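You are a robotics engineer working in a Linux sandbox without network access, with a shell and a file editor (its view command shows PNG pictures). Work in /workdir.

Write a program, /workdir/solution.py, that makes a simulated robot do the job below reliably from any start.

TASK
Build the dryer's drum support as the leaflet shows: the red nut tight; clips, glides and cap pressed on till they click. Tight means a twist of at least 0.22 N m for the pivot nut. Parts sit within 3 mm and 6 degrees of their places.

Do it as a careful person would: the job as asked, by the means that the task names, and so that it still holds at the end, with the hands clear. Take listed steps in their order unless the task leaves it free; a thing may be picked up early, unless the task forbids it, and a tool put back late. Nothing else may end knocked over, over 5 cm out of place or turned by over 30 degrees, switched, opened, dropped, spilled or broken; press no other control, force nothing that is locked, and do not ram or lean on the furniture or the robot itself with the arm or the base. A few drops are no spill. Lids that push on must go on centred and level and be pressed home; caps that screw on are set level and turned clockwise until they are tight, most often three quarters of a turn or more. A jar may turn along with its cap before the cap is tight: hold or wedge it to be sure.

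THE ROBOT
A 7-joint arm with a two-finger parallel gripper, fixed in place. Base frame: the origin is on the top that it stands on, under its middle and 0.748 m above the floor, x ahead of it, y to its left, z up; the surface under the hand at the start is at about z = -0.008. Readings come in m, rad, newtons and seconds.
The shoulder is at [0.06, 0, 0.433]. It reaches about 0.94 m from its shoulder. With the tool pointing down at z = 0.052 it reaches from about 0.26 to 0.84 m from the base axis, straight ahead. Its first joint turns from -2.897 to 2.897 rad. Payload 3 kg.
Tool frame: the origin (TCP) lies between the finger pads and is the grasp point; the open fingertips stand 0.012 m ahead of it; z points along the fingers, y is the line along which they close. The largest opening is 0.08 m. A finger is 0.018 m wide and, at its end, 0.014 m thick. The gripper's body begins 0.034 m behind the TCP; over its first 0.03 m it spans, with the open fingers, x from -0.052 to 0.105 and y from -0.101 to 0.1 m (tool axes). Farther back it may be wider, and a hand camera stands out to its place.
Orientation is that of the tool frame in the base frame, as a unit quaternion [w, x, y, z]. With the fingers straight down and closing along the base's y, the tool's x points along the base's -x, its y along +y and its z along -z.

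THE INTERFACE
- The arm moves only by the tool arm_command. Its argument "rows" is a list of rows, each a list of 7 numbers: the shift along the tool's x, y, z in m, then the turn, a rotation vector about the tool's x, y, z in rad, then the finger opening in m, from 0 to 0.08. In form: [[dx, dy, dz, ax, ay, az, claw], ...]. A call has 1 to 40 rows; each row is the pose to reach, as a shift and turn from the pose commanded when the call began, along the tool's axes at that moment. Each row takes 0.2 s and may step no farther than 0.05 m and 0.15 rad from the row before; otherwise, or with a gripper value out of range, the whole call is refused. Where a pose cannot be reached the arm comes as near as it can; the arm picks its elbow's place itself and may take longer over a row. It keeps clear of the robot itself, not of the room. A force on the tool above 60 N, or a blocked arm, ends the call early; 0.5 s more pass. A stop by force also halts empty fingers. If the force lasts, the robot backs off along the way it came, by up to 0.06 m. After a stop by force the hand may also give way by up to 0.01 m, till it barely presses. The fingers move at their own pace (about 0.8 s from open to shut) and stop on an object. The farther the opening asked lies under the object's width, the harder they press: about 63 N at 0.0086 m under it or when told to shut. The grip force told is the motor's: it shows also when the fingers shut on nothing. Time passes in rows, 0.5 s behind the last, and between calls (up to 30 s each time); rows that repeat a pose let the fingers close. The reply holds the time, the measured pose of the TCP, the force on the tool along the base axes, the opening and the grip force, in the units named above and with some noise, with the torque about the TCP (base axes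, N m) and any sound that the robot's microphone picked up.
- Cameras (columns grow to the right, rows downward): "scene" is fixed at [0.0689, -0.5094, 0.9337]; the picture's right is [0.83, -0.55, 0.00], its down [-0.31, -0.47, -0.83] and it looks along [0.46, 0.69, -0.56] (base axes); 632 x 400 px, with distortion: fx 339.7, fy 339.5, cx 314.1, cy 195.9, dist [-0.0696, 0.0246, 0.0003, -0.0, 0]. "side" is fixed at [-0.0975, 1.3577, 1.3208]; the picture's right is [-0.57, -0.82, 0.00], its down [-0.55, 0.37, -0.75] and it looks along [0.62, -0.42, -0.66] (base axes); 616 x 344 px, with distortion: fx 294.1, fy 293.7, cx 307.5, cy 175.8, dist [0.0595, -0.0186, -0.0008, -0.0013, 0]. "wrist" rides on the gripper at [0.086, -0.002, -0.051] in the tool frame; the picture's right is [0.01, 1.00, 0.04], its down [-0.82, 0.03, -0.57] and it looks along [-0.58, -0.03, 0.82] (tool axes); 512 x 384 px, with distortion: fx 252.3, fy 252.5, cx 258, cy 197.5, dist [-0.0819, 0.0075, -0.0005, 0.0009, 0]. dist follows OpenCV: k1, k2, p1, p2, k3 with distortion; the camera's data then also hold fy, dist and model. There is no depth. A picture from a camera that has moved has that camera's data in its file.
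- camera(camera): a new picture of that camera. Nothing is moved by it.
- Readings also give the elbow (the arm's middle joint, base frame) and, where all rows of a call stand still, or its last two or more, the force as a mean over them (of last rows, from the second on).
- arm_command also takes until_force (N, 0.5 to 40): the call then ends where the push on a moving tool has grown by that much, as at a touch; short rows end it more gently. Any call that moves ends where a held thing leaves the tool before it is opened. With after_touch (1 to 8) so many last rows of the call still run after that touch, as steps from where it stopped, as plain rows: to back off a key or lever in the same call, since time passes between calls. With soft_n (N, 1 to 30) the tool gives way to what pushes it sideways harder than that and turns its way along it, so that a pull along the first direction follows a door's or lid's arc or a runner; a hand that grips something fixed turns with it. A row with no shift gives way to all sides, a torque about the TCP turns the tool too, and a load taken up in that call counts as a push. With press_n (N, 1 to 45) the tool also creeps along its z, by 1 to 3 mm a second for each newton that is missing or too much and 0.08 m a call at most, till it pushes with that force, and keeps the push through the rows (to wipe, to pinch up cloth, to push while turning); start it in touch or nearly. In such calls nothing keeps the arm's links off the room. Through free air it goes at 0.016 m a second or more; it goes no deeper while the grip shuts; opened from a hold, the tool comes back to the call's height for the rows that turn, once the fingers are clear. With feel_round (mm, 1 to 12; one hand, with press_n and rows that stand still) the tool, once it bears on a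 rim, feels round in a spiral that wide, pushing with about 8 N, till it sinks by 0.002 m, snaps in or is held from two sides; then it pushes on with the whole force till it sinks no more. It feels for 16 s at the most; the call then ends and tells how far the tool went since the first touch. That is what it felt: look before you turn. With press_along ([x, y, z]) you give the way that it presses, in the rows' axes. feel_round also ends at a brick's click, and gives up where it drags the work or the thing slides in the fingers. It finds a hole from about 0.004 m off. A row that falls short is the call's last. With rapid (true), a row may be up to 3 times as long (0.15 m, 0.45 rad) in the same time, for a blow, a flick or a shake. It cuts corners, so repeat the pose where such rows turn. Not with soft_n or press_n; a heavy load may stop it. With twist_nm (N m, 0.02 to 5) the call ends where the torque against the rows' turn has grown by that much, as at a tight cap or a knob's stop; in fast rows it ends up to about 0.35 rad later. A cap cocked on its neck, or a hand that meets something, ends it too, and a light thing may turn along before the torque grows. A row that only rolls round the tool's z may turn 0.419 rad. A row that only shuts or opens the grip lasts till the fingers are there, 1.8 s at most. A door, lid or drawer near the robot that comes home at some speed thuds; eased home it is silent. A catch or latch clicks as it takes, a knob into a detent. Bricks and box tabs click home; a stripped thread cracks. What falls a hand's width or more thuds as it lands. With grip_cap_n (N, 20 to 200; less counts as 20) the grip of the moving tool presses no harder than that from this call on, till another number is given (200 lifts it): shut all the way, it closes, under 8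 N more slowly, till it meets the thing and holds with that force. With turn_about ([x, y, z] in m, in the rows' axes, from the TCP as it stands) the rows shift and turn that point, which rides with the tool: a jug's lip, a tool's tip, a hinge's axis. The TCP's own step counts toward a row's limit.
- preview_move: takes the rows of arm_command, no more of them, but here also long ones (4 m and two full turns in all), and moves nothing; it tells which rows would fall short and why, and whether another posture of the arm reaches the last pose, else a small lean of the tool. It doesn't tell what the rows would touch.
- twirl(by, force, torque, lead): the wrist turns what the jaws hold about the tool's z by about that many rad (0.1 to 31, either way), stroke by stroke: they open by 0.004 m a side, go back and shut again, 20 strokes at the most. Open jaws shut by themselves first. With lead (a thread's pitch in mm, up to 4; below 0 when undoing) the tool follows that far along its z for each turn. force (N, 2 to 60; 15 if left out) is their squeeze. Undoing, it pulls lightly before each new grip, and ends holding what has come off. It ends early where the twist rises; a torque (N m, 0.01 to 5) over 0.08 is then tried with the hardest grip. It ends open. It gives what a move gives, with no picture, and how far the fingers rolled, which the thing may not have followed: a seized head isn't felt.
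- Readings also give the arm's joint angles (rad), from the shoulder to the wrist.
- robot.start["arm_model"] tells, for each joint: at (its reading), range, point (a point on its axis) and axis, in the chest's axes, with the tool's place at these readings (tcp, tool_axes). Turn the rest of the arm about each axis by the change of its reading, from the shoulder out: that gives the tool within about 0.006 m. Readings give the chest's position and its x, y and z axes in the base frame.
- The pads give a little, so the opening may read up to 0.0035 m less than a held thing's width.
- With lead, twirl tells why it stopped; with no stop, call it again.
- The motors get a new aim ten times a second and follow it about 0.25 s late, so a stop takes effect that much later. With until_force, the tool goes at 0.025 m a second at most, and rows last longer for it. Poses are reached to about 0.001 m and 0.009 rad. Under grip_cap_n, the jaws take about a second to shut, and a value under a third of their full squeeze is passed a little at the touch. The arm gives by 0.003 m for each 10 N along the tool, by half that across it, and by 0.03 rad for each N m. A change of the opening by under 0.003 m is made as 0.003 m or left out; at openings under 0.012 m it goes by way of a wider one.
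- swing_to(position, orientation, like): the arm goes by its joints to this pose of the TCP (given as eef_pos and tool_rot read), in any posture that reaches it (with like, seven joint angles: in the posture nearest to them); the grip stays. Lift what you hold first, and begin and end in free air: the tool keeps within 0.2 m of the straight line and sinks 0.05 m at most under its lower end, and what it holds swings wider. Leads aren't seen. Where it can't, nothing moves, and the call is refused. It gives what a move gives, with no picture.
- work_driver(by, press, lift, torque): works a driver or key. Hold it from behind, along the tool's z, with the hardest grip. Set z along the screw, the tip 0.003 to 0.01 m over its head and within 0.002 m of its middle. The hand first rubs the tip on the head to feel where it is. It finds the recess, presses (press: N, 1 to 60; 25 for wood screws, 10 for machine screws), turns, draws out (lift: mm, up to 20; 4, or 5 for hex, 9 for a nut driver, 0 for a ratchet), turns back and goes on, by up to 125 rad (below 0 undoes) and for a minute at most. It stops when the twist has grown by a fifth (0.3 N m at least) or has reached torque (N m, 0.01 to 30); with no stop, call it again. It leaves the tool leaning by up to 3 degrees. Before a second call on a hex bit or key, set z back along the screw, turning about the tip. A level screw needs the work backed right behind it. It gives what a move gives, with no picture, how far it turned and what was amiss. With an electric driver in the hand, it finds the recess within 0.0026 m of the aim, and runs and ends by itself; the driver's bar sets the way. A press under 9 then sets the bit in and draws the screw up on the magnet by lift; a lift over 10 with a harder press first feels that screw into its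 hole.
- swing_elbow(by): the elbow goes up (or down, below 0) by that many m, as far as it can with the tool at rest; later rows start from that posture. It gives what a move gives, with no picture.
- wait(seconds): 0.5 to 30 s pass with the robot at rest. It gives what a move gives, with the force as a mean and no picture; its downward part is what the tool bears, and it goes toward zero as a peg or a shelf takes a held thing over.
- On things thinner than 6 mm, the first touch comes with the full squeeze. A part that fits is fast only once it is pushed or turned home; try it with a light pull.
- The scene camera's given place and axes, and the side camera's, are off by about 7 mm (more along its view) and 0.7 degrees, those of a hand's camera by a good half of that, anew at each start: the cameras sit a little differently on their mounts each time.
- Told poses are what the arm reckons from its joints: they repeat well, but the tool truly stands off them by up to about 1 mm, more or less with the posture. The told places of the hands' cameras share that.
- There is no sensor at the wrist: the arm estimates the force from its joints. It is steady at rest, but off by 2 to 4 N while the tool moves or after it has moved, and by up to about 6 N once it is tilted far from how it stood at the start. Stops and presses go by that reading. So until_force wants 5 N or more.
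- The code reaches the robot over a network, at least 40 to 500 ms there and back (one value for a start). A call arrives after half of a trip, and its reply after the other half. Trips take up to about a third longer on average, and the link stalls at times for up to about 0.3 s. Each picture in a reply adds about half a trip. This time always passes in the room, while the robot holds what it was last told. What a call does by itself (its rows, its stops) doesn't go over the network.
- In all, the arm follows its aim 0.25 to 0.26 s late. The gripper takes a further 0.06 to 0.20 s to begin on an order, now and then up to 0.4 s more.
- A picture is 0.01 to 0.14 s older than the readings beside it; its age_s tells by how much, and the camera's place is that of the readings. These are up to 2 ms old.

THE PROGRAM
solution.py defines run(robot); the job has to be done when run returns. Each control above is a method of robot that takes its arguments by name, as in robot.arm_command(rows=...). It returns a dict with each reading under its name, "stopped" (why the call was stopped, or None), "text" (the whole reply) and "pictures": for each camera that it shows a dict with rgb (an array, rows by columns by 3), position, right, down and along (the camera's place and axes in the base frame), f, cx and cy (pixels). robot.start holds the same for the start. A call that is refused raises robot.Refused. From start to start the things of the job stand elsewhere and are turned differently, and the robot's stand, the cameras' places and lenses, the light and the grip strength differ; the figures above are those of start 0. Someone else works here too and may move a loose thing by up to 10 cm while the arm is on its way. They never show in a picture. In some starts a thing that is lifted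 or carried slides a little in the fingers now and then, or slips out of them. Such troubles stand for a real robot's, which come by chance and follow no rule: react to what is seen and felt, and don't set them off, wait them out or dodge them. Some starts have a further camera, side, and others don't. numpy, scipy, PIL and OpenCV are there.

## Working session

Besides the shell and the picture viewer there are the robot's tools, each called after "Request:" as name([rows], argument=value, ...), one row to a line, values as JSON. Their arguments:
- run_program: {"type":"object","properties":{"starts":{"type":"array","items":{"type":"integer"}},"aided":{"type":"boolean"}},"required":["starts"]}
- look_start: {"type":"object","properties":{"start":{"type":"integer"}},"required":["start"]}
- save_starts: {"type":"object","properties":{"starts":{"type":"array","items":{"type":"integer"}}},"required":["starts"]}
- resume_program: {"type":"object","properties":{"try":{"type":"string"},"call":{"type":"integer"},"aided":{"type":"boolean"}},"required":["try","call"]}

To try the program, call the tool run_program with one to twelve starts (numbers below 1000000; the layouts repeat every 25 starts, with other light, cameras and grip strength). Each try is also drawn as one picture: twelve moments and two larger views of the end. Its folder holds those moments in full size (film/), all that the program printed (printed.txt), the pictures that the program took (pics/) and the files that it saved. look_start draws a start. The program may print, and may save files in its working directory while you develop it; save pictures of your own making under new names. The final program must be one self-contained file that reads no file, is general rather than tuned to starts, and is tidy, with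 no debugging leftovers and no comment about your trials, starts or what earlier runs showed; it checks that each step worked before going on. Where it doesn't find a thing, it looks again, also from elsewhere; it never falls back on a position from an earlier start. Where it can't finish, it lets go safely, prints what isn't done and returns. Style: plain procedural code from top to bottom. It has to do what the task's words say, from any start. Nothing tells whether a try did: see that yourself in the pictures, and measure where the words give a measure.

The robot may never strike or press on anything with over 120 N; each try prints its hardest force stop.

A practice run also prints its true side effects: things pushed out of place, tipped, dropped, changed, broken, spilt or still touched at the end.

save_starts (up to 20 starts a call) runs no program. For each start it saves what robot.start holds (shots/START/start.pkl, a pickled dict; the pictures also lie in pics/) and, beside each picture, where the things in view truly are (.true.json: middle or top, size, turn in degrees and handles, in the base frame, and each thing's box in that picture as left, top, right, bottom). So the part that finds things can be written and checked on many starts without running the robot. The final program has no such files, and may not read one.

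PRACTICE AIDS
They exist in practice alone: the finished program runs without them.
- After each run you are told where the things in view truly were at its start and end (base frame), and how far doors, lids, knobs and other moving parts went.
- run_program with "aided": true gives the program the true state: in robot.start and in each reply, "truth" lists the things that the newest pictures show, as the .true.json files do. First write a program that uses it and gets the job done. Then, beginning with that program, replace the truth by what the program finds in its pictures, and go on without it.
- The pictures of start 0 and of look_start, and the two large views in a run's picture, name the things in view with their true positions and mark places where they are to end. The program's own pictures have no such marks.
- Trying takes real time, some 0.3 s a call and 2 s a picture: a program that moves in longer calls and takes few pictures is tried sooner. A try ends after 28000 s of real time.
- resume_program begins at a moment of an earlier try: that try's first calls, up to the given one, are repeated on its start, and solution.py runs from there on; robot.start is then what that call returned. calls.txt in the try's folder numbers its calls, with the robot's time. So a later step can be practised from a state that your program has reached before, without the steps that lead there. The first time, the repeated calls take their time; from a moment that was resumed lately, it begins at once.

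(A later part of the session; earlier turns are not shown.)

```bash
cd /workdir && cat src/30_shapes.py src/31_models.py src/40_fit.py src/50_find.py
```

```text
# ---------------------------------------------------------------- shapes, in mm at their usual size

def circle(radius, x=0.0, y=0.0, count=36):
    angles = np.arange(count) * 2 * np.pi / count
    return np.column_stack([x + radius * np.cos(angles), y + radius * np.sin(angles)])


def rectangle(length, width, x=0.0, y=0.0):
    return np.array([(1, 1), (-1, 1), (-1, -1), (1, -1)]) * (length / 2, width / 2) + (x, y)


def rounded(corners, radius):
    points = np.vstack([circle(radius, x, y, 24) for x, y in corners])
    return points[ConvexHull(points).vertices]


def level(outline, z):
    return np.column_stack([outline, np.full(len(outline), z)])


def prism(outline, bottom, top):
    return np.vstack([level(outline, bottom), level(outline, top)])


def post(radius, bottom, top, x=0.0, y=0.0, chamfer=1.0):
    return np.vstack([prism(circle(radius, x, y), bottom, top - chamfer), level(circle(radius - chamfer, x, y), top)])


def make_shape(solids, marks=(), spacing=1.2, round_solids=()):
    """An edge model from convex solids and from marks (closed lines, each with the normal of its face)."""
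    lines, hulls, blocks = [], [], []
    for number, points in enumerate(solids):
        hull = ConvexHull(points)
        for face, neighbours in enumerate(hull.neighbors):
            for other in neighbours[neighbours > face]:
                one, two = hull.equations[[face, other], :3]
                if one @ two < 0.9999:
                    lines.append((*points[np.intersect1d(hull.simplices[face], hull.simplices[other])],
                                  one, two, one @ two < 0.8))
        low, high = points.min(axis=0) * MM, points.max(axis=0) * MM
        hulls.append(Record(corners=points * MM, planes=np.unique(hull.equations.round(6), axis=0) * (1, 1, 1, MM),
                            middle=(low + high) / 2, span=norm(high - low) / 2))
        blocks.append((np.eye(4), low, high, (high - low)[:2].min() / 2 * (number in round_solids)))
    for points, normal in marks:
        lines += [(a, b, normal, normal, True) for a, b in zip(points, np.roll(points, 1, axis=0))]
    rows = []
    for a, b, one, two, sharp in lines:
        count = int(np.ceil(norm(b - a) / spacing))
        rows += [((a + (b - a) * (k + 0.5) / count) * MM, (b - a) / count * MM, one, two, sharp) for k in range(count)]
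    points, steps, one, two, sharp = map(np.array, zip(*rows))
    corners = np.vstack(solids) * MM
    return Record(points=points, steps=steps, one=one, two=two, sharp=sharp, hulls=hulls, blocks=blocks,
                  corners=corners, height=corners[:, 2].max(), radius=norm(corners[:, :2], axis=1).max())


def ring_shape(radius, height, bore):
    return make_shape([prism(circle(radius), 0, height)],
                      [(level(circle(bore), height), Z), (level(circle(bore), 0), -Z)], round_solids=[0])
PLATE = 14.0
AXLES, TABS, STUD, PIN = [(-105, 30), (105, 30)], [(-28, 50), (28, 50)], (-45, -42), (-5, -42)
ARM_HOLES, ARM_AXLE, ARM_THICK = (-47.5, -7.5), 47.5, 8.0
TUB, STICK = rounded(rectangle(184, 222), 25), 8.0
TRIANGLE = rounded(circle(13.1, count=3), 3.6)

SHEET = placed(turned(X * 1.049), (0, -95.5, 6.3))
SHEET_FRAMES = [rectangle(403, 261, 0, 137.5), rectangle(403, 87, 0, 137.5), rectangle(101, 261, -50.5, 137.5),
                rectangle(101, 261, 151, 137.5)]

SHAPES = {
    "stand": make_shape([prism(rectangle(358, 354, -31, 44), 68, 102), prism(circle(125), -30, 68),
                         prism(rounded(rectangle(95, 20, 17), 70), 102, 500), prism(circle(50, -150, 170), 102, 1500)],
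                        spacing=500, round_solids=[1, 2, 3]),
    "finger": make_shape([prism(rectangle(18, 14, 0, 7.5), -6, 10),
                          np.vstack([level(rectangle(18, 7, 0, 12), -5), level(rectangle(21, 9, 0, 22.5), -22)]),
                          prism(rectangle(22, 15, 0, 19.5), -42, -21)], spacing=50),
    "board": make_shape([prism(rectangle(690, 270), 0, 9.5)], spacing=10),
    "leaflet": make_shape([np.vstack([carry(SHEET, prism(rectangle(421, 300, 0, 150), -3, 0)),
                                      level(rectangle(420, 1, 0, 96), 0)])],
                          [(carry(SHEET, level(frame, 0)), SHEET[:3, 2]) for frame in SHEET_FRAMES], spacing=12),
    "rim": make_shape([prism(TUB, 59, 60)], spacing=8),
    "basket": make_shape([prism(TUB, 0, 61), prism(rectangle(150, 110), 61, 95), prism(rectangle(110, 70), 95, 118)],
                         spacing=50),
    "stick": make_shape([prism(rectangle(8, 50), 0, STICK)], spacing=50),
    "plate": make_shape([prism(rectangle(300, 150), PLATE - 1, PLATE)], spacing=15),
    "bracket": make_shape(
        [prism(rectangle(299.4, 149.4), 3.4, PLATE - 0.1)] + [post(6, PLATE, 70.2, *at, chamfer=1.2) for at in AXLES]
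        + [post(3.9, PLATE, 38.6, *STUD), post(4, PLATE, 25.5, *PIN)]
        + [prism(rectangle(18.3, 3, *at), PLATE, 23.6) for at in TABS], spacing=2.5, round_solids=[1, 2, 3, 4]),
    "glide": make_shape([prism(rectangle(32, 16), 0, 14), prism(rectangle(29.8, 13.8), 14, 17.6)],
                        [(level(rectangle(19, 3.6), 0), -Z)]),
    "spacer": ring_shape(11, 12, 6.4),
    "roller": make_shape([prism(circle(37), 0, 18), prism(circle(13.1), 15, 30)],
                         [(level(circle(6.3), 30), Z), (level(circle(28), 18), Z),
                          (level(circle(6.3), 0), -Z), (level(circle(28), 0), -Z)], spacing=2.5, round_solids=[0, 1]),
    "washer": ring_shape(14, 3, 6.4),
    "clip": make_shape([prism(TRIANGLE, 0, 9)], [(level(circle(6.0), 9), Z), (level(circle(6.0), 0), -Z)]),
    "idler arm": make_shape([prism(rectangle(127, 28), 0, ARM_THICK), post(5, ARM_THICK, 40, ARM_AXLE)],
                            [(level(circle(4.4, x), z), up) for x in ARM_HOLES for z, up in ((ARM_THICK, Z), (0, -Z))],
                            spacing=2.0, round_solids=[1]),
    "nut": make_shape([prism(circle(15), 6, 17), prism(circle(9), 0, 6)],
                      [(level(circle(4), 17), Z), (level(circle(4), 0), -Z)], round_solids=[0, 1]),
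    "pulley": make_shape([prism(circle(26), 19, 22), prism(circle(22), 3, 19), prism(circle(26), 0, 3)],
                         [(level(circle(5.3), 22), Z), (level(circle(5.3), 0), -Z)], spacing=2.5, round_solids=[0, 1, 2]),
    "cap": make_shape([np.vstack([prism(circle(10), 0, 12.5), level(circle(7.2), 14.3), level(circle(3.6), 15.6)])],
                      [(level(circle(5), 0), -Z)], round_solids=[0]),
}
SHAPES["leaflet"].blocks = [(np.eye(4), np.array([-213, y, 0]) * MM, np.array([213, 98, z]) * MM, 0)
                            for y, z in ((-100, 8), (-10, 150))]
SHAPES["leaflet"].blocks.append((placed(SHEET, SHEET[:3, 3] * MM), np.array([-213, 0, -45]) * MM,
                                 np.array([213, 303, 3]) * MM, 0))


# The leaflet's steps in their order: each part's place on the bracket and the top of the post that takes it, in mm.
IDLER = (STUD[0] - ARM_HOLES[0], STUD[1])
IDLER_AXLE = (IDLER[0] + ARM_AXLE, IDLER[1])
SEATS = [Record(kind=kind, place=np.array([*at, height]) * MM, post=(top - height) * MM) for kind, places, height, top in (
    ("glide", TABS, PLATE, 24), ("spacer", AXLES, PLATE, 70), ("roller", AXLES, 26, 70), ("washer", AXLES, 56, 70),
    ("clip", AXLES, 59, 70), ("idler arm", [IDLER], PLATE, 39), ("nut", [STUD], 22, 39),
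    ("pulley", [IDLER_AXLE], 22, 54), ("cap", [IDLER_AXLE], 44, 54)) for at in places]
# ---------------------------------------------------------------- fitting edge models to pictures

def new_thing(kind, pose, size=1.0):
    return Record(kind=kind, shape=SHAPES[kind], pose=pose, size=np.ones(3) * size, seat=None, gripped=False)


def middle_of(thing):
    return carry(thing.pose, Z * thing.shape.height * thing.size / 2)


def slopes(view):
    """How brightness and colour change from pixel to pixel, to the right and downward."""
    if "slopes" not in view.maps:
        mixed = view.rgb.astype(np.float32) @ np.float32([[0.3, 0.7, 0.3], [0.55, -0.7, 0.3], [0.15, 0, -0.6]])
        smooth = cv2.GaussianBlur(mixed, (0, 0), 0.6)
        view.maps["slopes"] = [cv2.Scharr(smooth, -1, dx, dy) / 32 for dx, dy in ((1, 0), (0, 1))]
    return view.maps["slopes"]


def edge_strength(view, pixels, normals):
    """The strength of edges across the normals, at a row of pixels for each of them."""
    right, down = (sample(slope, pixels) for slope in slopes(view))
    nx, ny = normals[:, None, :1], normals[:, None, 1:]
    return np.sqrt(np.maximum(((right * nx + down * ny) ** 2 - (right * ny - down * nx) ** 2).sum(axis=-1), 0))


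def hidden_by(thing, points, eye):
    """Which points of the room the thing hides from the eye."""
    into = inv(thing.pose)
    points, eye = carry(into, points) / thing.size, carry(into, eye) / thing.size
    rays, hidden = unit(eye - points), np.zeros(len(points), bool)
    for hull in thing.shape.hulls:
        near = np.flatnonzero(norm(np.cross(hull.middle - points, rays), axis=1) < hull.span)
        if len(near):
            outside = points[near] @ hull.planes[:, :3].T + hull.planes[:, 3] + 0.05 * MM
            rate = rays[near] @ hull.planes[:, :3].T + 1e-12
            enter = np.where(rate < 0, -outside / rate, 0).max(axis=1)
            hidden[near] |= enter < np.where(rate > 0, -outside / rate, 9).min(axis=1)
    return hidden


def seen_edges(job, view, thing, covers=()):
    """The thing's edge points that face the camera: where they lie, their normals and lengths in the picture."""
    shape, camera = thing.shape, camera_pose(job, view)
    rays = carry(inv(thing.pose), camera[:3, 3]) / thing.size - shape.points
    one, two = (shape.one * rays).sum(axis=1) > 0, (shape.two * rays).sum(axis=1) > 0
    index = np.flatnonzero((one != two) | (one & shape.sharp))
    for cover in [thing] + others(covers, [thing]) + (fingers_in(view) if thing.gripped else []):
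        index = index[~hidden_by(cover, carry(thing.pose, shape.points[index] * thing.size), camera[:3, 3])]
    into, local = inv(camera) @ thing.pose, shape.points[index] * thing.size
    pixels = to_pixels(view, carry(into, local))
    along = to_pixels(view, carry(into, local + shape.steps[index] * thing.size)) - pixels
    shown = inside(view, pixels)
    if not thing.gripped:
        columns, rows = np.rint(pixels[shown]).astype(int).T
        shown[shown] = open_field(job, view)[rows, columns] > 0
    return Record(local=local[shown], into=into, pixels=pixels[shown], normals=unit(along[shown, ::-1] * (1, -1)),
                  lengths=norm(along[shown], axis=1), share=shown.mean() if len(shown) else 0.0)


def nearest_edges(view, edges, reach):
    """For each edge point how far along its normal the picture's edge lies, in pixels, and how clear it is."""
    offsets = np.arange(-reach - 1.5, reach + 1.6, 0.5)
    strength = edge_strength(view, edges.pixels[:, None] + offsets[:, None] * edges.normals[:, None], edges.normals)
    centre = strength[:, 2:-2]
    peaks = centre * ((centre >= strength[:, 1:-3]) & (centre > strength[:, 3:-1]))
    rows, best = np.arange(len(peaks)), np.argmax(np.sqrt(peaks) * np.exp(-0.8 * (offsets[2:-2] / reach) ** 2), axis=1)
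    before, top, after = (strength[rows, best + k] for k in (0, 2, 4))
    offset = offsets[best + 2] + np.clip((after - before) / np.maximum(4 * top - 2 * before - 2 * after, 1e-6), -0.6, 0.6)
    return offset, peaks[rows, best] ** 2 / (peaks[rows, best] ** 2 + 9)


def edge_rates(view, edges):
    """How the edge points move along their normals as the thing turns, shifts and grows, and as the camera moves."""
    seen = carry(edges.into, edges.local)
    by_camera = np.column_stack([((to_pixels(view, seen + 1e-5 * axis) - edges.pixels) * edges.normals).sum(axis=1)
                                 for axis in np.eye(3)]) / 1e-5
    by_thing = by_camera @ edges.into[:3, :3]
    growth = by_thing * edges.local
    return (np.column_stack([np.cross(edges.local, by_thing), by_thing, growth, growth.sum(axis=1)]),
            -np.column_stack([np.cross(seen, by_camera), by_camera]))


def freedom(tilt=0.0, turn=0.0, slide=0.0, rise=0.0, stretch=(0, 0, 0), grow=0.0):
    """How far a fit may readily take a thing, along its own axes."""
    return np.maximum([tilt, tilt, turn, slide, slide, rise, *stretch, grow], 1e-7)


def fit(job, things, views, freedoms, reaches=(4, 3, 2, 1.5, 1.5), covers=(), camera=None):
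    """Moves the things, and the wrist camera's mount if it has a freedom, till their edges meet the pictures'."""
    weights = np.concatenate([*freedoms, (freedom() if camera is None else camera)[:6]]) ** -2.0
    total = np.zeros(len(weights))
    for reach in reaches:
        tables = []
        for (number, thing), view in product(enumerate(things), views):
            edges = seen_edges(job, view, thing, covers)
            if len(edges.pixels) > 5:
                rates = np.zeros((len(edges.pixels), len(weights)))
                rates[:, 10 * number:10 * number + 10], rates[:, -6:] = edge_rates(view, edges)
                offset, clear = nearest_edges(view, edges, reach)
                tables.append((rates, offset, clear * np.minimum(edges.lengths, 4) / 3))
        if not tables:
            return
        rates, offset, trust = map(np.concatenate, zip(*tables))
        step = np.zeros(len(weights))
        for width in (0.7, 0.45, 0.3):
            weighted = rates.T * trust / (1 + ((offset - rates @ step) / (width * reach)) ** 2)
            step = np.linalg.solve(weighted @ rates + np.diag(weights), weighted @ offset - weights * total)
        total += step
        for thing, change in zip(things, step[:-6].reshape(-1, 10)):
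            thing.pose = thing.pose @ placed(turned(change[:3]), change[3:6])
            thing.size = thing.size * (1 + change[6:9] + change[9])
        if camera is not None:
            job.mount = job.mount @ placed(turned(step[-6:-3]), step[-3:])


def edge_match(job, thing, views, covers=()):
    """The share of the thing's edges that the pictures bear out."""
    met, length = 0.0, 1e-9
    for view in views:
        edges = seen_edges(job, view, thing, covers)
        if len(edges.pixels) > 5:
            offset, clear = nearest_edges(view, edges, 2)
            met += (edges.lengths * clear * np.exp(-0.5 * offset ** 2)).sum()
            length += edges.lengths.sum()
    return met / length
# ---------------------------------------------------------------- finding things

HUES = {"red": (-0.1, 0.7), "orange": (-1.03, 0.3), "yellow": (-1.38, 0.22), "green": (-2.92, 0.55), "blue": (2.27, 0.5)}


def ramp(value, zero, one):
    return np.clip((value - zero) / (one - zero), 0, 1)


def brightest(view):
    """The colour of the light and plain parts of a picture."""
    pixels = view.rgb[::4, ::4].reshape(-1, 3).astype(float) + 1
    plain = pixels[(pixels.min(axis=1) > 0.75 * pixels.max(axis=1)) & (pixels.max(axis=1) < 250)]
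    plain = plain if len(plain) > 100 else pixels
    return np.median(plain[plain.sum(axis=1) >= np.percentile(plain.sum(axis=1), 60)], axis=0)


def tint(job, view, name):
    """From 0 to 1, how much each pixel has the named colour."""
    if name not in view.maps:
        white = brightest(view) if job.white is None or view.tool is None else job.white
        rgb = cv2.GaussianBlur(view.rgb.astype(np.float32), (0, 0), 0.7) / white.astype(np.float32) + 0.04
        warm, cool, light = np.log(rgb[..., 0] / rgb[..., 1]), np.log(rgb[..., 2] / rgb[..., 1]), rgb.mean(axis=2)
        if name in HUES:
            hue, width = HUES[name]
            off = np.abs((np.arctan2(cool, warm) - hue + np.pi) % (2 * np.pi) - np.pi)
            least = 0.14 if name == "green" else 0.2
            view.maps[name] = ramp(off, 1.3 * width, 0.7 * width) * ramp(np.hypot(warm, cool), least, 1.6 * least)
        elif name == "black":
            view.maps[name] = ramp(light, 0.55, 0.42) * ramp(np.hypot(warm + 0.02, cool - 0.08), 0.26, 0.16)
        else:
            view.maps[name] = ramp(light, 0.25, 0.4) * ramp(np.hypot(warm, cool - 0.03), 0.24, 0.14)
    return view.maps[name]


def edge_maps(view, slack):
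    """For eight directions, from 0 to 1, whether an edge lies within about `slack` pixels."""
    if ("edges", slack) not in view.maps:
        right, down = slopes(view)
        straight, crossed = (right ** 2 - down ** 2).sum(axis=2), 2 * (right * down).sum(axis=2)
        power, direction = np.hypot(straight, crossed), np.arctan2(crossed, straight)
        maps = []
        for angle in np.arange(8) * np.pi / 4:
            found = (power / (power + 12) * ramp(np.cos(direction - angle), 0.5, 0.9)).astype(np.float32)
            found = cv2.GaussianBlur(cv2.dilate(found, np.ones((2 * slack - 1, 2 * slack - 1))), (0, 0), 0.6 * slack)
            found[[0, -1]] = found[:, [0, -1]] = 0.3
            maps.append(found)
        view.maps["edges", slack] = np.array(maps, np.float16)
    return view.maps["edges", slack]


def search(job, guesses, views, shifts, slack):
    """Shifts each guess to where most of its edges meet edges of the pictures; gives the guesses' scores."""
    scores = []
    for guess in guesses:
        score = np.zeros(len(shifts))
        for view in views:
            edges = seen_edges(job, view, guess)
            if len(edges.pixels) > 5:
                along = np.cumsum(edges.lengths)
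                some = np.searchsorted(along, (np.arange(56) + 0.5) / 56 * along[-1])
                points = carry(edges.into, edges.local[some]) + (shifts @ camera_pose(job, view)[:3, :3])[:, None]
                pixels = np.clip(np.rint(to_pixels(view, points)), 0, np.array(view.rgb.shape[1::-1]) - 1).astype(int)
                direction = np.rint(np.arctan2(*edges.normals[some].T[::-1]) * 8 / np.pi).astype(int) % 8
                met = edge_maps(view, slack)[direction, pixels[..., 1], pixels[..., 0]].mean(axis=1, dtype=float)
                score += edges.share * (met - 0.3)
        guess.pose = shifted(shifts[np.argmax(score)]) @ guess.pose
        scores.append(score.max() / len(views))
    return np.array(scores)


def flat_shifts(reach, spacing):
    steps = np.arange(-round(reach / spacing), round(reach / spacing) + 1) * spacing
    return np.array([(x, y, 0) for x, y in product(steps, steps)])


def best_of(guesses, scores, count):
    return [guesses[k] for k in np.argsort(-np.array(scores))[:count]]


def rough_board(job, views):
    """The board as the rectangle round the green that the pictures show on the table, or None."""
    grid = flat_grid(shifted((0.35, 0, job.table + 0.01)), 0.7, 1.0, 0.004)
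    green = np.zeros(grid.shape[:2], np.uint8)
    for view in views:
        values, shown = plan_view(job, view, tint(job, view, "green"), grid)
        green |= shown & (values > 0.5)
    green = cv2.morphologyEx(green, cv2.MORPH_OPEN, np.ones((4, 4)))
    count, labels, stats, _ = cv2.connectedComponentsWithStats(green)
    areas = stats[1:, cv2.CC_STAT_AREA]
    if count < 2 or areas.max() < 400:
        return None
    points = grid[np.isin(labels, 1 + np.flatnonzero(areas > 0.15 * areas.max()))]
    (x, y), sides, degrees = cv2.minAreaRect(points[:, :2].astype(np.float32))
    yaw = np.radians(degrees) + (np.pi / 2 if sides[0] < sides[1] else 0)
    return new_thing("board", placed(turned(Z * yaw), (x, y, job.table)),
                     np.array([(max(sides) + 0.008) / 0.69, (min(sides) + 0.006) / 0.27, 1]))


def board_half(job):
    return job.board.shape.corners.max(axis=0) * job.board.size


def find_bracket(job, views):
    """The bracket: first the rectangle of its plate, then which way round its posts stand."""
    guesses = [new_thing("plate", job.board.pose @ placed(turned(Z * yaw), Z * 0.008), size)
               for yaw, size in product(np.arange(40) * np.pi / 40, (0.94, 1.0, 1.06))]
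    guesses = best_of(guesses, search(job, guesses, views[:1], flat_shifts(0.24, 0.01), 3), 10)
    search(job, guesses, views, flat_shifts(0.015, 0.003), 2)
    for guess in guesses:
        fit(job, [guess], views, [freedom(0.03, 0.1, 0.01, 0.01, grow=0.03)], (7, 5, 4, 3))
    plate = max(guesses, key=lambda guess: search(job, [guess], views, np.zeros((1, 3)), 2)[0])
    guesses = [new_thing("bracket", plate.pose @ turned(Z * yaw), plate.size) for yaw in (0, np.pi)]
    return max(guesses, key=lambda guess: search(job, [guess], views, np.zeros((1, 3)), 2)[0])


def find_leaflet(job, views):
    """The leaflet stands beside one of the board's long sides and faces it."""
    guesses = [new_thing("leaflet", job.board.pose @ turned(Z * side) @ placed(turned(Z * yaw), (x, 0.33, 0)))
               for side, x, yaw in product((0, np.pi), (-0.12, 0, 0.12), np.arange(-7, 8) * 0.05)]
    guesses = best_of(guesses, search(job, guesses, views, flat_shifts(0.09, 0.007), 2), 6)
    for guess in guesses:
        fit(job, [guess], views, [freedom(0, 0.05, 0.01)], (6, 4, 3, 2))
    return max(guesses, key=lambda guess: edge_match(job, guess, views, job.things))


def find_basket(job, views):
    """The basket stands off the board's left end, as seen when facing the leaflet."""
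    guesses = [new_thing("rim", job.board.pose @ shifted((-0.5, 0.13, 0)), np.array([wide, long, 1]))
               for wide, long in product((0.95, 1.0, 1.05), repeat=2)]
    guesses = best_of(guesses, search(job, guesses, views, flat_shifts(0.05, 0.004), 2), 4)
    for guess in guesses:
        fit(job, [guess], views, [freedom(0, 0.02, 0.01, 0, (0.02, 0.02, 0.03))], (6, 4, 3, 2, 2), job.things)
    rim = max(guesses, key=lambda guess: edge_match(job, guess, views, job.things))
    return new_thing("basket", rim.pose, rim.size)
```

```bash
cd /workdir && cat src/55_parts.py src/58_survey.py src/60_plan.py
```

```text
# ---------------------------------------------------------------- finding the loose parts

COLOURS = {"idler arm": "orange", "roller": "black", "clip": "blue", "spacer": "yellow", "nut": "red", "washer": "red",
           "pulley": "grey", "glide": "grey", "cap": "black"}
LOOKS_LIKE = {"nut": "washer", "washer": "nut"}
CELL = 1.5 * MM
UPRIGHT, INVERTED, ON_SIDE, ON_END = np.eye(4), turned(X * np.pi), turned(X * np.pi / 2), turned(-Y * np.pi / 2)

# The faces that a part can lie on, each with the turn after which it looks the same again.
FACES = {
    "glide": [(UPRIGHT, np.pi), (INVERTED, np.pi), (ON_SIDE, 2 * np.pi), (ON_END, 2 * np.pi)],
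    "spacer": [(UPRIGHT, 0), (ON_SIDE, np.pi)],
    "roller": [(UPRIGHT, 0), (INVERTED, 0), (ON_SIDE, 2 * np.pi)],
    "washer": [(UPRIGHT, 0)],
    "clip": [(UPRIGHT, 2 * np.pi / 3), (ON_END, np.pi)],
    "idler arm": [(UPRIGHT, 2 * np.pi), (ON_SIDE, 2 * np.pi), (inv(ON_SIDE), 2 * np.pi)],
    "nut": [(UPRIGHT, 0), (INVERTED, 0), (ON_SIDE, 2 * np.pi)],
    "pulley": [(UPRIGHT, 0), (ON_SIDE, np.pi)],
    "cap": [(UPRIGHT, 0), (INVERTED, 0), (ON_SIDE, 2 * np.pi)],
}


def ground(job, points):
    """The height of the table, the board or the bracket's plate under the points."""
    height = np.full(points.shape[:-1], job.table)
    for thing in (job.board, job.bracket):
        corner = thing.shape.blocks[0][2] * thing.size
        local = carry(inv(thing.pose), points)
        local[..., 2] = corner[2]
        height = np.where((np.abs(local) <= corner).all(axis=-1), carry(thing.pose, local)[..., 2], height)
    return height


def heights_of(job, thing):
    """How high the thing's edge points stand over the ground."""
    points = carry(thing.pose, thing.shape.points * thing.size)
    return points[:, 2] - ground(job, points)


def laid(job, kind, turn, spot):
    """A part with this orientation, lowered onto the ground at a spot."""
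    part = new_thing(kind, turn, job.scale)
    part.pose = shifted(spot - middle_of(part)) @ part.pose
    part.pose = shifted(-Z * heights_of(job, part).min()) @ part.pose
    return part


def board_edge(job, point):
    """How far a point lies outside the board's nearest edge, and the way out."""
    local = carry(inv(job.board.pose), point)[:2]
    outside = np.abs(local) - board_half(job)[:2]
    axis = np.argmax(outside)
    return outside[axis], job.board.pose[:3, axis] * np.sign(local[axis])


def make_plans(job, views, frame, half_x, half_y):
    """A grid a little over the ground, and each view drawn on it, with weights for how well it shows the points."""
    grid = flat_grid(frame, half_x, half_y, CELL)
    grid[..., 2] = cv2.blur(ground(job, grid), (7, 7)) + 0.015
    coarse, plans = grid[2::5, 2::5], []
    for view in views:
        eye, pixels = camera_pose(job, view)[:3, 3], project(job, view, grid)
        hidden = np.any([hidden_by(thing, coarse.reshape(-1, 3), eye) for thing in job.things], axis=0)
        shown = 1 - cv2.resize(hidden.reshape(coarse.shape[:2]).astype(np.float32), grid.shape[1::-1])
        weight = shown * inside(view, pixels) * sample(open_field(job, view), pixels) / norm(grid - eye, axis=2) ** 3
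        plans.append(Record(view=view, pixels=pixels, rgb=sample(view.rgb, pixels), weight=np.float32(weight), maps={}))
    return grid, plans


def outlines(plans, length, width):
    """For each of eight directions, how well edges close round each point at this length and width."""
    edges = sum(edge_maps(plan, 2) * plan.weight for plan in plans) / (3 + sum(plan.weight for plan in plans))

    def both_sides(k, distance):
        step = np.rint(circle(distance / 2 / CELL, count=16)[k, ::-1]).astype(int)
        blurred = cv2.GaussianBlur(edges[k], (0, 0), 1)
        return np.roll(blurred, step, axis=(0, 1)) * np.roll(blurred, -step, axis=(0, 1))

    return np.array([np.sqrt(both_sides(k, length) * both_sides((k + 4) % 8, width)) for k in range(8)])


def spots_of(job, kind, grid, plans):
    """The free places where the plans show something of this kind's colour and size, the likeliest first."""
    length, width = np.ptp(SHAPES[kind].corners, axis=0)[:2] * job.scale
    colour = (sum(sample(tint(job, plan.view, COLOURS[kind]), plan.pixels) * plan.weight for plan in plans)
              / (3 + sum(plan.weight for plan in plans)))
    value = cv2.GaussianBlur(colour, (0, 0), 0.3 * width / CELL)
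    if kind == "glide":
        value *= outlines(plans, length - MM, width - MM).max(axis=0)
    elif kind in ("roller", "pulley"):
        value *= outlines(plans, length, width).mean(axis=0) + 0.3 * outlines(plans, length, 0.02).max(axis=0)
    else:
        value = np.maximum(0, value - cv2.GaussianBlur(colour, (0, 0), 0.7 * width / CELL))
    value = cv2.GaussianBlur(value, (0, 0), 0.3 * length / CELL if kind == "idler arm" else 1)
    peaks = (value == cv2.dilate(value, np.ones((int(width / CELL) | 1,) * 2))) & (value > 0.015)
    return grid[peaks][np.argsort(-value[peaks])]


def is_taken(job, spot):
    """Whether a spot lies in or right by something that is known already."""
    low = [thing for thing in job.things if thing.kind in ("board", "bracket", "stick")]
    return any(distance_to(obstacle, spot - Z * 0.008) < 0.004 for obstacle in obstacles_of(job, low)[1:])


def views_of(job, spot, views, count):
    """The views that show a spot best."""
    good = []
    for view in views:
        eye = camera_pose(job, view)[:3, 3]
        around = spot + level(circle(0.015, count=8), 0)
        shown = plan_view(job, view, open_field(job, view), around[None])[1].mean()
        if shown > 0.5 and not any(hidden_by(thing, spot[None], eye)[0] for thing in job.things):
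            good.append((norm(eye - spot) / shown, view))
    return [view for _, view in sorted(good, key=lambda pair: pair[0])[:count]]


def guesses_at(job, kind, spot):
    """Groups of ways in which a part may lie at a spot (flat, on a stick, tipped over the board's edge), with their tilt."""
    radius = SHAPES[kind].radius * job.scale
    outside, outward = board_edge(job, spot)
    ways_to_lie = [(spot, 0.0)]
    if -0.014 < outside < radius + 0.008:
        beside = spot + outward * (radius + 0.02)
        ways_to_lie = [(beside, np.arcsin(min(share * board_half(job)[2] / radius, 0.65))) for share in (0, 0.55, 0.9)]
        ways_to_lie += [(spot - outward * 0.02, 0.0)] * int(outside < 0.012)
    for (face, period), (place, tilt), lift in product(FACES[kind], ways_to_lie, (0, STICK * MM)):
        if not lift or kind == "washer":
            yaws = np.linspace(0, period, int(period * radius / 0.004) + 1, endpoint=False)
            group = [laid(job, kind, turned(np.cross(Z, outward) * tilt) @ turned(Z * yaw) @ face, place) for yaw in yaws]
            for guess in group:
                guess.pose = shifted(spot - place + Z * lift) @ guess.pose
            yield group, tilt


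def resting(thing, tilt, turn, slide, rise):
    """The freedom of a thing that lies on any of its faces."""
    up = thing.pose[2, :3] ** 2
    return np.concatenate([tilt + up * (turn - tilt), slide + up * (rise - slide), np.zeros(4)]) + 1e-7


def colour_match(job, part, views):
    """How much more the part's outline holds of its colour than the fringe round it."""
    values = []
    for view in views:
        outline = outline_of(job, view, [part])
        core = cv2.erode(outline, np.ones((3, 3), np.uint8))
        fringe = cv2.dilate(outline, np.ones((7, 7), np.uint8)) - cv2.dilate(outline, np.ones((3, 3), np.uint8))
        colour = tint(job, view, COLOURS[part.kind])
        within, around = (cv2.mean(colour, mask & open_field(job, view))[0] for mask in (core, fringe))
        values.append(within * (1.6 if part.kind == "roller" else 1) - around * (COLOURS[part.kind] in HUES))
    return min(1.0, np.mean(values) / 0.7)


def likeness(job, part, views):
    return edge_match(job, part, views, job.things) * (0.4 + 0.6 * colour_match(job, part, views))


def part_at(job, kind, spot, views):
    """The part of this kind that best explains the views at a spot, with its score and its lead over other faces."""
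    found = []
    shifts = flat_shifts(0.008 + 0.2 * SHAPES[kind].radius, 2 * MM)
    for group, tilt in guesses_at(job, kind, spot):
        for guess in best_of(group, search(job, group, views[:2], shifts, 2), 2):
            free = resting(guess, 0.1, 0.1, 0.004, 0.0015) if tilt else resting(guess, 0.005, 0.1, 0.004, 0.0005)
            fit(job, [guess], views, [free], (5, 3, 2, 1.5), job.things)
            guess.score = likeness(job, guess, views) - 0.03 * (tilt > 0)
            found.append(guess)
    best = max(found, key=lambda guess: guess.score)
    best.lead = best.score - max([guess.score for guess in found if abs(guess.pose[2, 2] - best.pose[2, 2]) > 0.6], default=0)
    return best


def lies_on_new_stick(job, part):
    sticks = [thing for thing in job.things if thing.kind == "stick" and norm(middle_of(thing) - middle_of(part)) < 0.02]
    return part.kind == "washer" and heights_of(job, part).min() > STICK * MM / 2 and not sticks


def find_parts(job, kinds, views, frame, half_x, half_y):
    """Takes note of the parts that the views show in an area; `kinds` names each as often as it is sought."""
    grid, plans = make_plans(job, views, frame, half_x, half_y)
    parts = []
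    for kind in [kind for kind in COLOURS if kind in kinds]:
        found = []
        for spot in [spot for spot in spots_of(job, kind, grid, plans)[:30] if not is_taken(job, spot)][:8]:
            near = views_of(job, spot, views, 3)
            if near and sum(part.score > 0.68 for part in found) < kinds.count(kind):
                part = part_at(job, kind, spot, near)
                if kind not in LOOKS_LIKE or part.score > part_at(job, LOOKS_LIKE[kind], spot, near).score:
                    twins = [other for other in found if norm(middle_of(other) - middle_of(part)) < 0.015]
                    found = others(found, twins) + [max(twins + [part], key=lambda twin: twin.score)]
        found = [part for part in found if part.score > 0.45 and not is_taken(job, middle_of(part) + Z * 0.008)]
        found = best_of(found, [part.score for part in found], kinds.count(kind))
        job.things += found + [new_thing("stick", placed(job.board.pose, part.pose[:3, 3] - Z * STICK * MM))
                               for part in found if lies_on_new_stick(job, part)]
        parts += found
    return parts
# ---------------------------------------------------------------- looking round

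BOARD_FREEDOM = freedom(0, 0.03, 0.01, 0.01, (0.03, 0.03, 0))
MOUNT_FREEDOM = freedom(0.007, 0.007, 0.004, 0.004)


def looks(job, aims):
    """The pictures of those aims of look_at that the arm can take."""
    return [view for view in (look_at(job, *aim) for aim in aims) if view]


def looks_over(job, places, distance, slant=0.0):
    """Pictures of places on and round the board, beginning at the nearer end of the list."""
    points = carry(job.board.pose, level(np.array(places), 0))
    if norm(points[-1] - job.tool[:3, 3]) < norm(points[0] - job.tool[:3, 3]):
        points = points[::-1]
    return looks(job, [(point, distance, slant) for point in points])


def looks_at_bracket(job):
    middle = middle_of(job.bracket)
    return looks(job, [(middle, 0.28, 0.45, heading(-middle) + side) for side in (-1.5, 0, 1.5)])


def overview(job):
    """Finds the board and the leaflet from high up."""
    views = [make_view(job, picture, name == "wrist") for name, picture in job.robot.start["pictures"].items()]
    move(job, shifted(Z * max(0.0, 0.42 - job.tool[2, 3])) @ job.tool, step=0.04)
    job.unseen = 0.28
    board = rough_board(job, views)
    aims = [board.pose[:3, 3]] if board else []
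    views = []
    for aim in aims + [np.array([0.45, y, 0]) for y in (0, 0.35, -0.35)]:
        views += looks(job, [(aim, 0.6, 0, heading(-aim), 0.3)])
        job.board = rough_board(job, views)
        if job.board and np.abs(job.board.size - 1).max() < 0.15:
            break
    else:
        raise Setback("the board was not found")
    job.things.append(job.board)
    across = job.board.pose[:3, 1]
    views += looks(job, [(carry(job.board.pose, (0, 0.25 * side, 0.08)), 0.5, 0.7, heading(-side * across))
                         for side in (1, -1)])
    job.leaflet = find_leaflet(job, views)
    job.things.append(job.leaflet)
    if carry(inv(job.board.pose), job.leaflet.pose[:3, 3])[1] < 0:
        job.board.pose = job.board.pose @ turned(Z * np.pi)
    return views


def survey(job):
    """Finds all that stands on the table, and with it the table's height, the parts' size and the camera's mount."""
    far = overview(job)
    job.unseen = 0.125
    near = looks_over(job, [(-0.4, 0.1), (-0.22, -0.04), (0, 0.06), (0.2, -0.06), (0.34, 0.02)], 0.33)
    job.white = np.median([brightest(view) for view in near], axis=0)
    fit(job, [job.board], far + near, [BOARD_FREEDOM], (10, 8, 6, 4), job.things, MOUNT_FREEDOM)
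    job.table = job.board.pose[2, 3]
    job.bracket = find_bracket(job, far[:1] + near)
    job.things.append(job.bracket)
    near += looks_at_bracket(job)
    fit(job, [job.board, job.bracket], far + near, [BOARD_FREEDOM, freedom(0.03, 0.03, 0.005, 0.005, grow=0.02)],
        (6, 4, 3, 2, 2, 1.5), job.things, MOUNT_FREEDOM)
    job.table, job.scale, job.hand = job.board.pose[2, 3], job.bracket.size[0], hand_points(job.mount)
    job.leaflet.pose[2, 3] = job.table
    fit(job, [job.leaflet], far + near, [freedom(0, 0.05, 0.01)], (6, 4, 3, 2))
    job.things.append(find_basket(job, far + near))
    find_parts(job, [seat.kind for seat in SEATS], near, job.board.pose, 0.52, 0.38)
    job.unseen = 0.0


def look_closely(job, part):
    """Finds a part anew from close by, also where it has been moved to; None if it is not near."""
    views, distance, side = [], 0.17, None
    for _ in range(6):
        spot = middle_of(part)
        views += looks(job, [(spot, distance, 0.75 * bool(views), side)])
        job.things = others(job.things, [part])
        found = find_parts(job, [part.kind], views, shifted(spot), 0.14, 0.14) if views else []
        if not found and distance > 0.2:
            return None
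        if not found:
            views, distance, side = [], 0.3, None
            continue
        part = found[0]
        print("   closely", part.kind, len(views), middle_of(part).round(4), part.pose[2, :3].round(2), round(part.score, 2), round(part.lead, 2))  #dev
        if distance > 0.2 or norm(middle_of(part) - spot) > 0.03:
            views, distance, side = [], 0.17, None
        elif part.lead > 0.12 / len(views) or len(views) > 2:
            return part
        else:
            distance, side = 0.13, heading(job.tool[:3, 0]) + (len(views) - 1) * np.pi / 2
    return part if found else None
# ---------------------------------------------------------------- planning grips

def turns_about_z(count):
    return np.array([turned(Z * 2 * np.pi * k / count) for k in range(count)])


def hold(point, width, side=0.0, spare=4, cost=0.0):
    """Where a part can be held, in mm: the point between the pads, and how much less deep will also do."""
    return Record(point=np.array(point) * MM, width=width * MM, side=side, spare=spare, cost=cost)


ALIKE = {kind: turns_about_z({"glide": 2, "clip": 3, "idler arm": 1}.get(kind, 24)) for kind in COLOURS}
HOLDS = {
    "glide": [hold((0, 0, 9), 16, spare=6), hold((0, 0, 9), 32, np.pi / 2, spare=6, cost=0.4)],
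    "spacer": [hold((0, 0, 8), 22, spare=6)],
    "roller": [hold((0, 0, 26), 26), hold((0, 0, 10), 74, cost=3)],
    "washer": [hold((0, 0, 3.5), 28, spare=4)],
    "clip": [hold((3.3, 0, 7.5), 26.9, side) for side in (np.pi / 2, -np.pi / 2)],
    "idler arm": [hold((x, 0, 7.5), 28, side, cost=abs(x + 5) / 25 + (side == 0)) for x in (-5, 14, -25) for side in (np.pi, 0)]
    + [hold((ARM_AXLE, 0, 26), 10, side, spare=0, cost=5) for side in np.arange(12) * np.pi / 6],
    "nut": [hold((0, 0, 11), 30, spare=6)],
    "pulley": [hold((0, 0, 13), 52, spare=6)],
    "cap": [hold((0, 0, 8.5), 20, spare=6)],
}
PAD = 0.006
APPROACH = 0.055
DETOUR = 4.0
LET_DROP = {"spacer": 0.018}


def gaps_for(job, part, grip, width):
    """The openings, widest first, at which the hand keeps clear of the part itself; `grip` is in the part's frame."""
    own = blocks_of(new_thing(part.kind, np.eye(4), part.size))
    if clearance(own, swept(grip[None], job.hand))[0] < 2 * MM:
        return []
    gaps = sorted({min(OPEN, width + more) for more in (0.016, 0.009, 0.004)}, reverse=True)
    return [gap for gap in gaps if clearance(own, swept(grip[None], finger_points(gap)))[0] > 0.4 * MM]


def grips_of(job, part):
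    """Ways to take a part as it lies, the squarest first; each has the tool poses that the part's symmetry allows."""
    skews = (0,) if len(ALIKE[part.kind]) > 3 else (0, 0.2, -0.2, 0.4, -0.4)
    choices = [(at.cost + 2.5 * abs(lean) + 0.3 * back + 8 * (abs(roll) + abs(skew)), at, lean, roll, skew, back)
               for at, lean, roll, skew in product(HOLDS[part.kind], np.arange(-18, 18) * np.pi / 18,
                                                   (0, 0.13, -0.13, 0.26, -0.26, 0.4, -0.4), skews)
               for back in range(0, at.spare + 1, 2)]
    for cost, at, lean, roll, skew, back in sorted(choices, key=lambda choice: choice[0] + DETOUR * any(choice[3:5])):
        grip = (shifted(at.point * part.size) @ pointing_down(at.side + skew) @ turned(X * roll) @ turned(Y * lean)
                @ shifted(-Z * (PAD + back * MM)))
        tools = part.pose @ ALIKE[part.kind] @ grip
        tools = tools[(tools[:, 2, 2] < -0.6) & (np.abs(tools[:, 2, 1]) < 0.42)]
        if len(tools):
            # A leaning finger takes the part with its lower corner.
            corner = shifted(X * 0.005 * np.clip(tools[:, 2, 0].mean() / 0.35, -1, 1))
            gaps = gaps_for(job, part, grip @ corner, at.width * job.scale)
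            if gaps:
                yield Record(in_hand=inv(grip @ corner), tools=tools @ corner, gaps=gaps, width=at.width * job.scale,
                             square=not (roll or skew), cost=cost)


def best_access(job, tools, starts, gaps, obstacles):
    """The best of these tool poses that the hand can go to in a straight line from its start, or None."""
    rooms = np.array([clearance(obstacles, swept(tools, finger_points(gap)), enough=MM) > 0.4 * MM for gap in gaps])
    stretch = norm(tools[:, :3, 3] - 0.21 * tools[:, :3, 2] - job.arm.shoulder, axis=1)
    room = np.where(rooms.any(axis=0) & (stretch < 0.815), 0.015, 0)
    for share in (0, 0.3, 0.65, 1):
        free = np.flatnonzero(room > 3 * MM)
        if not len(free):
            return None
        poses = tools[free] + share * (starts[free] - tools[free])
        room[free] = np.minimum(room[free], clearance(obstacles, swept(poses, job.hand), enough=0.015))
    index, joints = postures(job.arm, tools[free])
    if not len(index):
        return None
    index = free[index]
    before, reached = solve_joints(job.arm, starts[index], joints)
    room, narrower = np.minimum(room[index], link_clearance(job, obstacles, joints)), rooms.argmax(axis=0)[index]
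    costs = (np.maximum(strain(job.arm, joints), strain(job.arm, before)) + 0.4 * narrower
             + 1.5 * (1 - room / 0.015) ** 2 + 0.05 * np.abs(before - job.joints).max(axis=1))
    for failed in job.failed:
        costs += 3 * (np.abs(before - failed).max(axis=1) < 0.2)
    costs[~reached | (room < 3 * MM)] = np.inf
    best = np.argmin(costs)
    if costs[best] == np.inf:
        return None
    return Record(tool=tools[index[best]], start=starts[index[best]], joints=before[best], cost=costs[best],
                  gap=gaps[narrower[best]])


def seat_pose(job, seat):
    """The place of a part in the room; what goes on the idler arm follows the arm as it sits."""
    arms = [thing for thing in job.things if thing.kind == "idler arm" and thing.seat]
    if arms and seat.kind in ("pulley", "cap"):
        return arms[0].pose @ shifted((seat.place - arms[0].seat.place) * job.scale)
    return job.bracket.pose @ shifted(seat.place * job.scale)


def seat_access(job, part, seat, in_hand, width):
    """The best way to bring a part that is held like this to its place, or None."""
    pose = seat_pose(job, seat)
    tools, starts = (pose @ shifted(Z * height) @ ALIKE[part.kind] @ inv(in_hand)
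                     for height in (LET_DROP.get(part.kind, 0.0) + MM, seat.post * job.scale + 0.02))
    return best_access(job, tools, starts, [min(OPEN, width + more) for more in (0.012, 0.005)], obstacles_of(job, [part]))


def plan_taking(job, part, seat):
    """The best way to take a part, if possible such that it can go straight to its place."""
    obstacles, best = obstacles_of(job, [part]), None
    for grip in grips_of(job, part):
        if best and grip.cost + DETOUR * (not grip.square) > best.cost - 0.2:
            break
        access = best_access(job, grip.tools, grip.tools @ shifted(-Z * APPROACH), grip.gaps, obstacles)
        if access:
            onward = grip.square and seat_access(job, part, seat, grip.in_hand, grip.width)
            access.direct, access.width = bool(onward and onward.cost < DETOUR), grip.width
            access.why = round(grip.cost, 1), round(access.cost, 1), onward and round(onward.cost, 1), round(np.degrees(np.arctan2(grip.in_hand[0, 2], -grip.in_hand[2, 2])))  #dev
            access.cost += grip.cost + (onward.cost if access.direct else DETOUR)
            best = access if not best or access.cost < best.cost else best
    if not best:
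        raise Setback(f"there is no room to take the {part.kind}")
    return best
```

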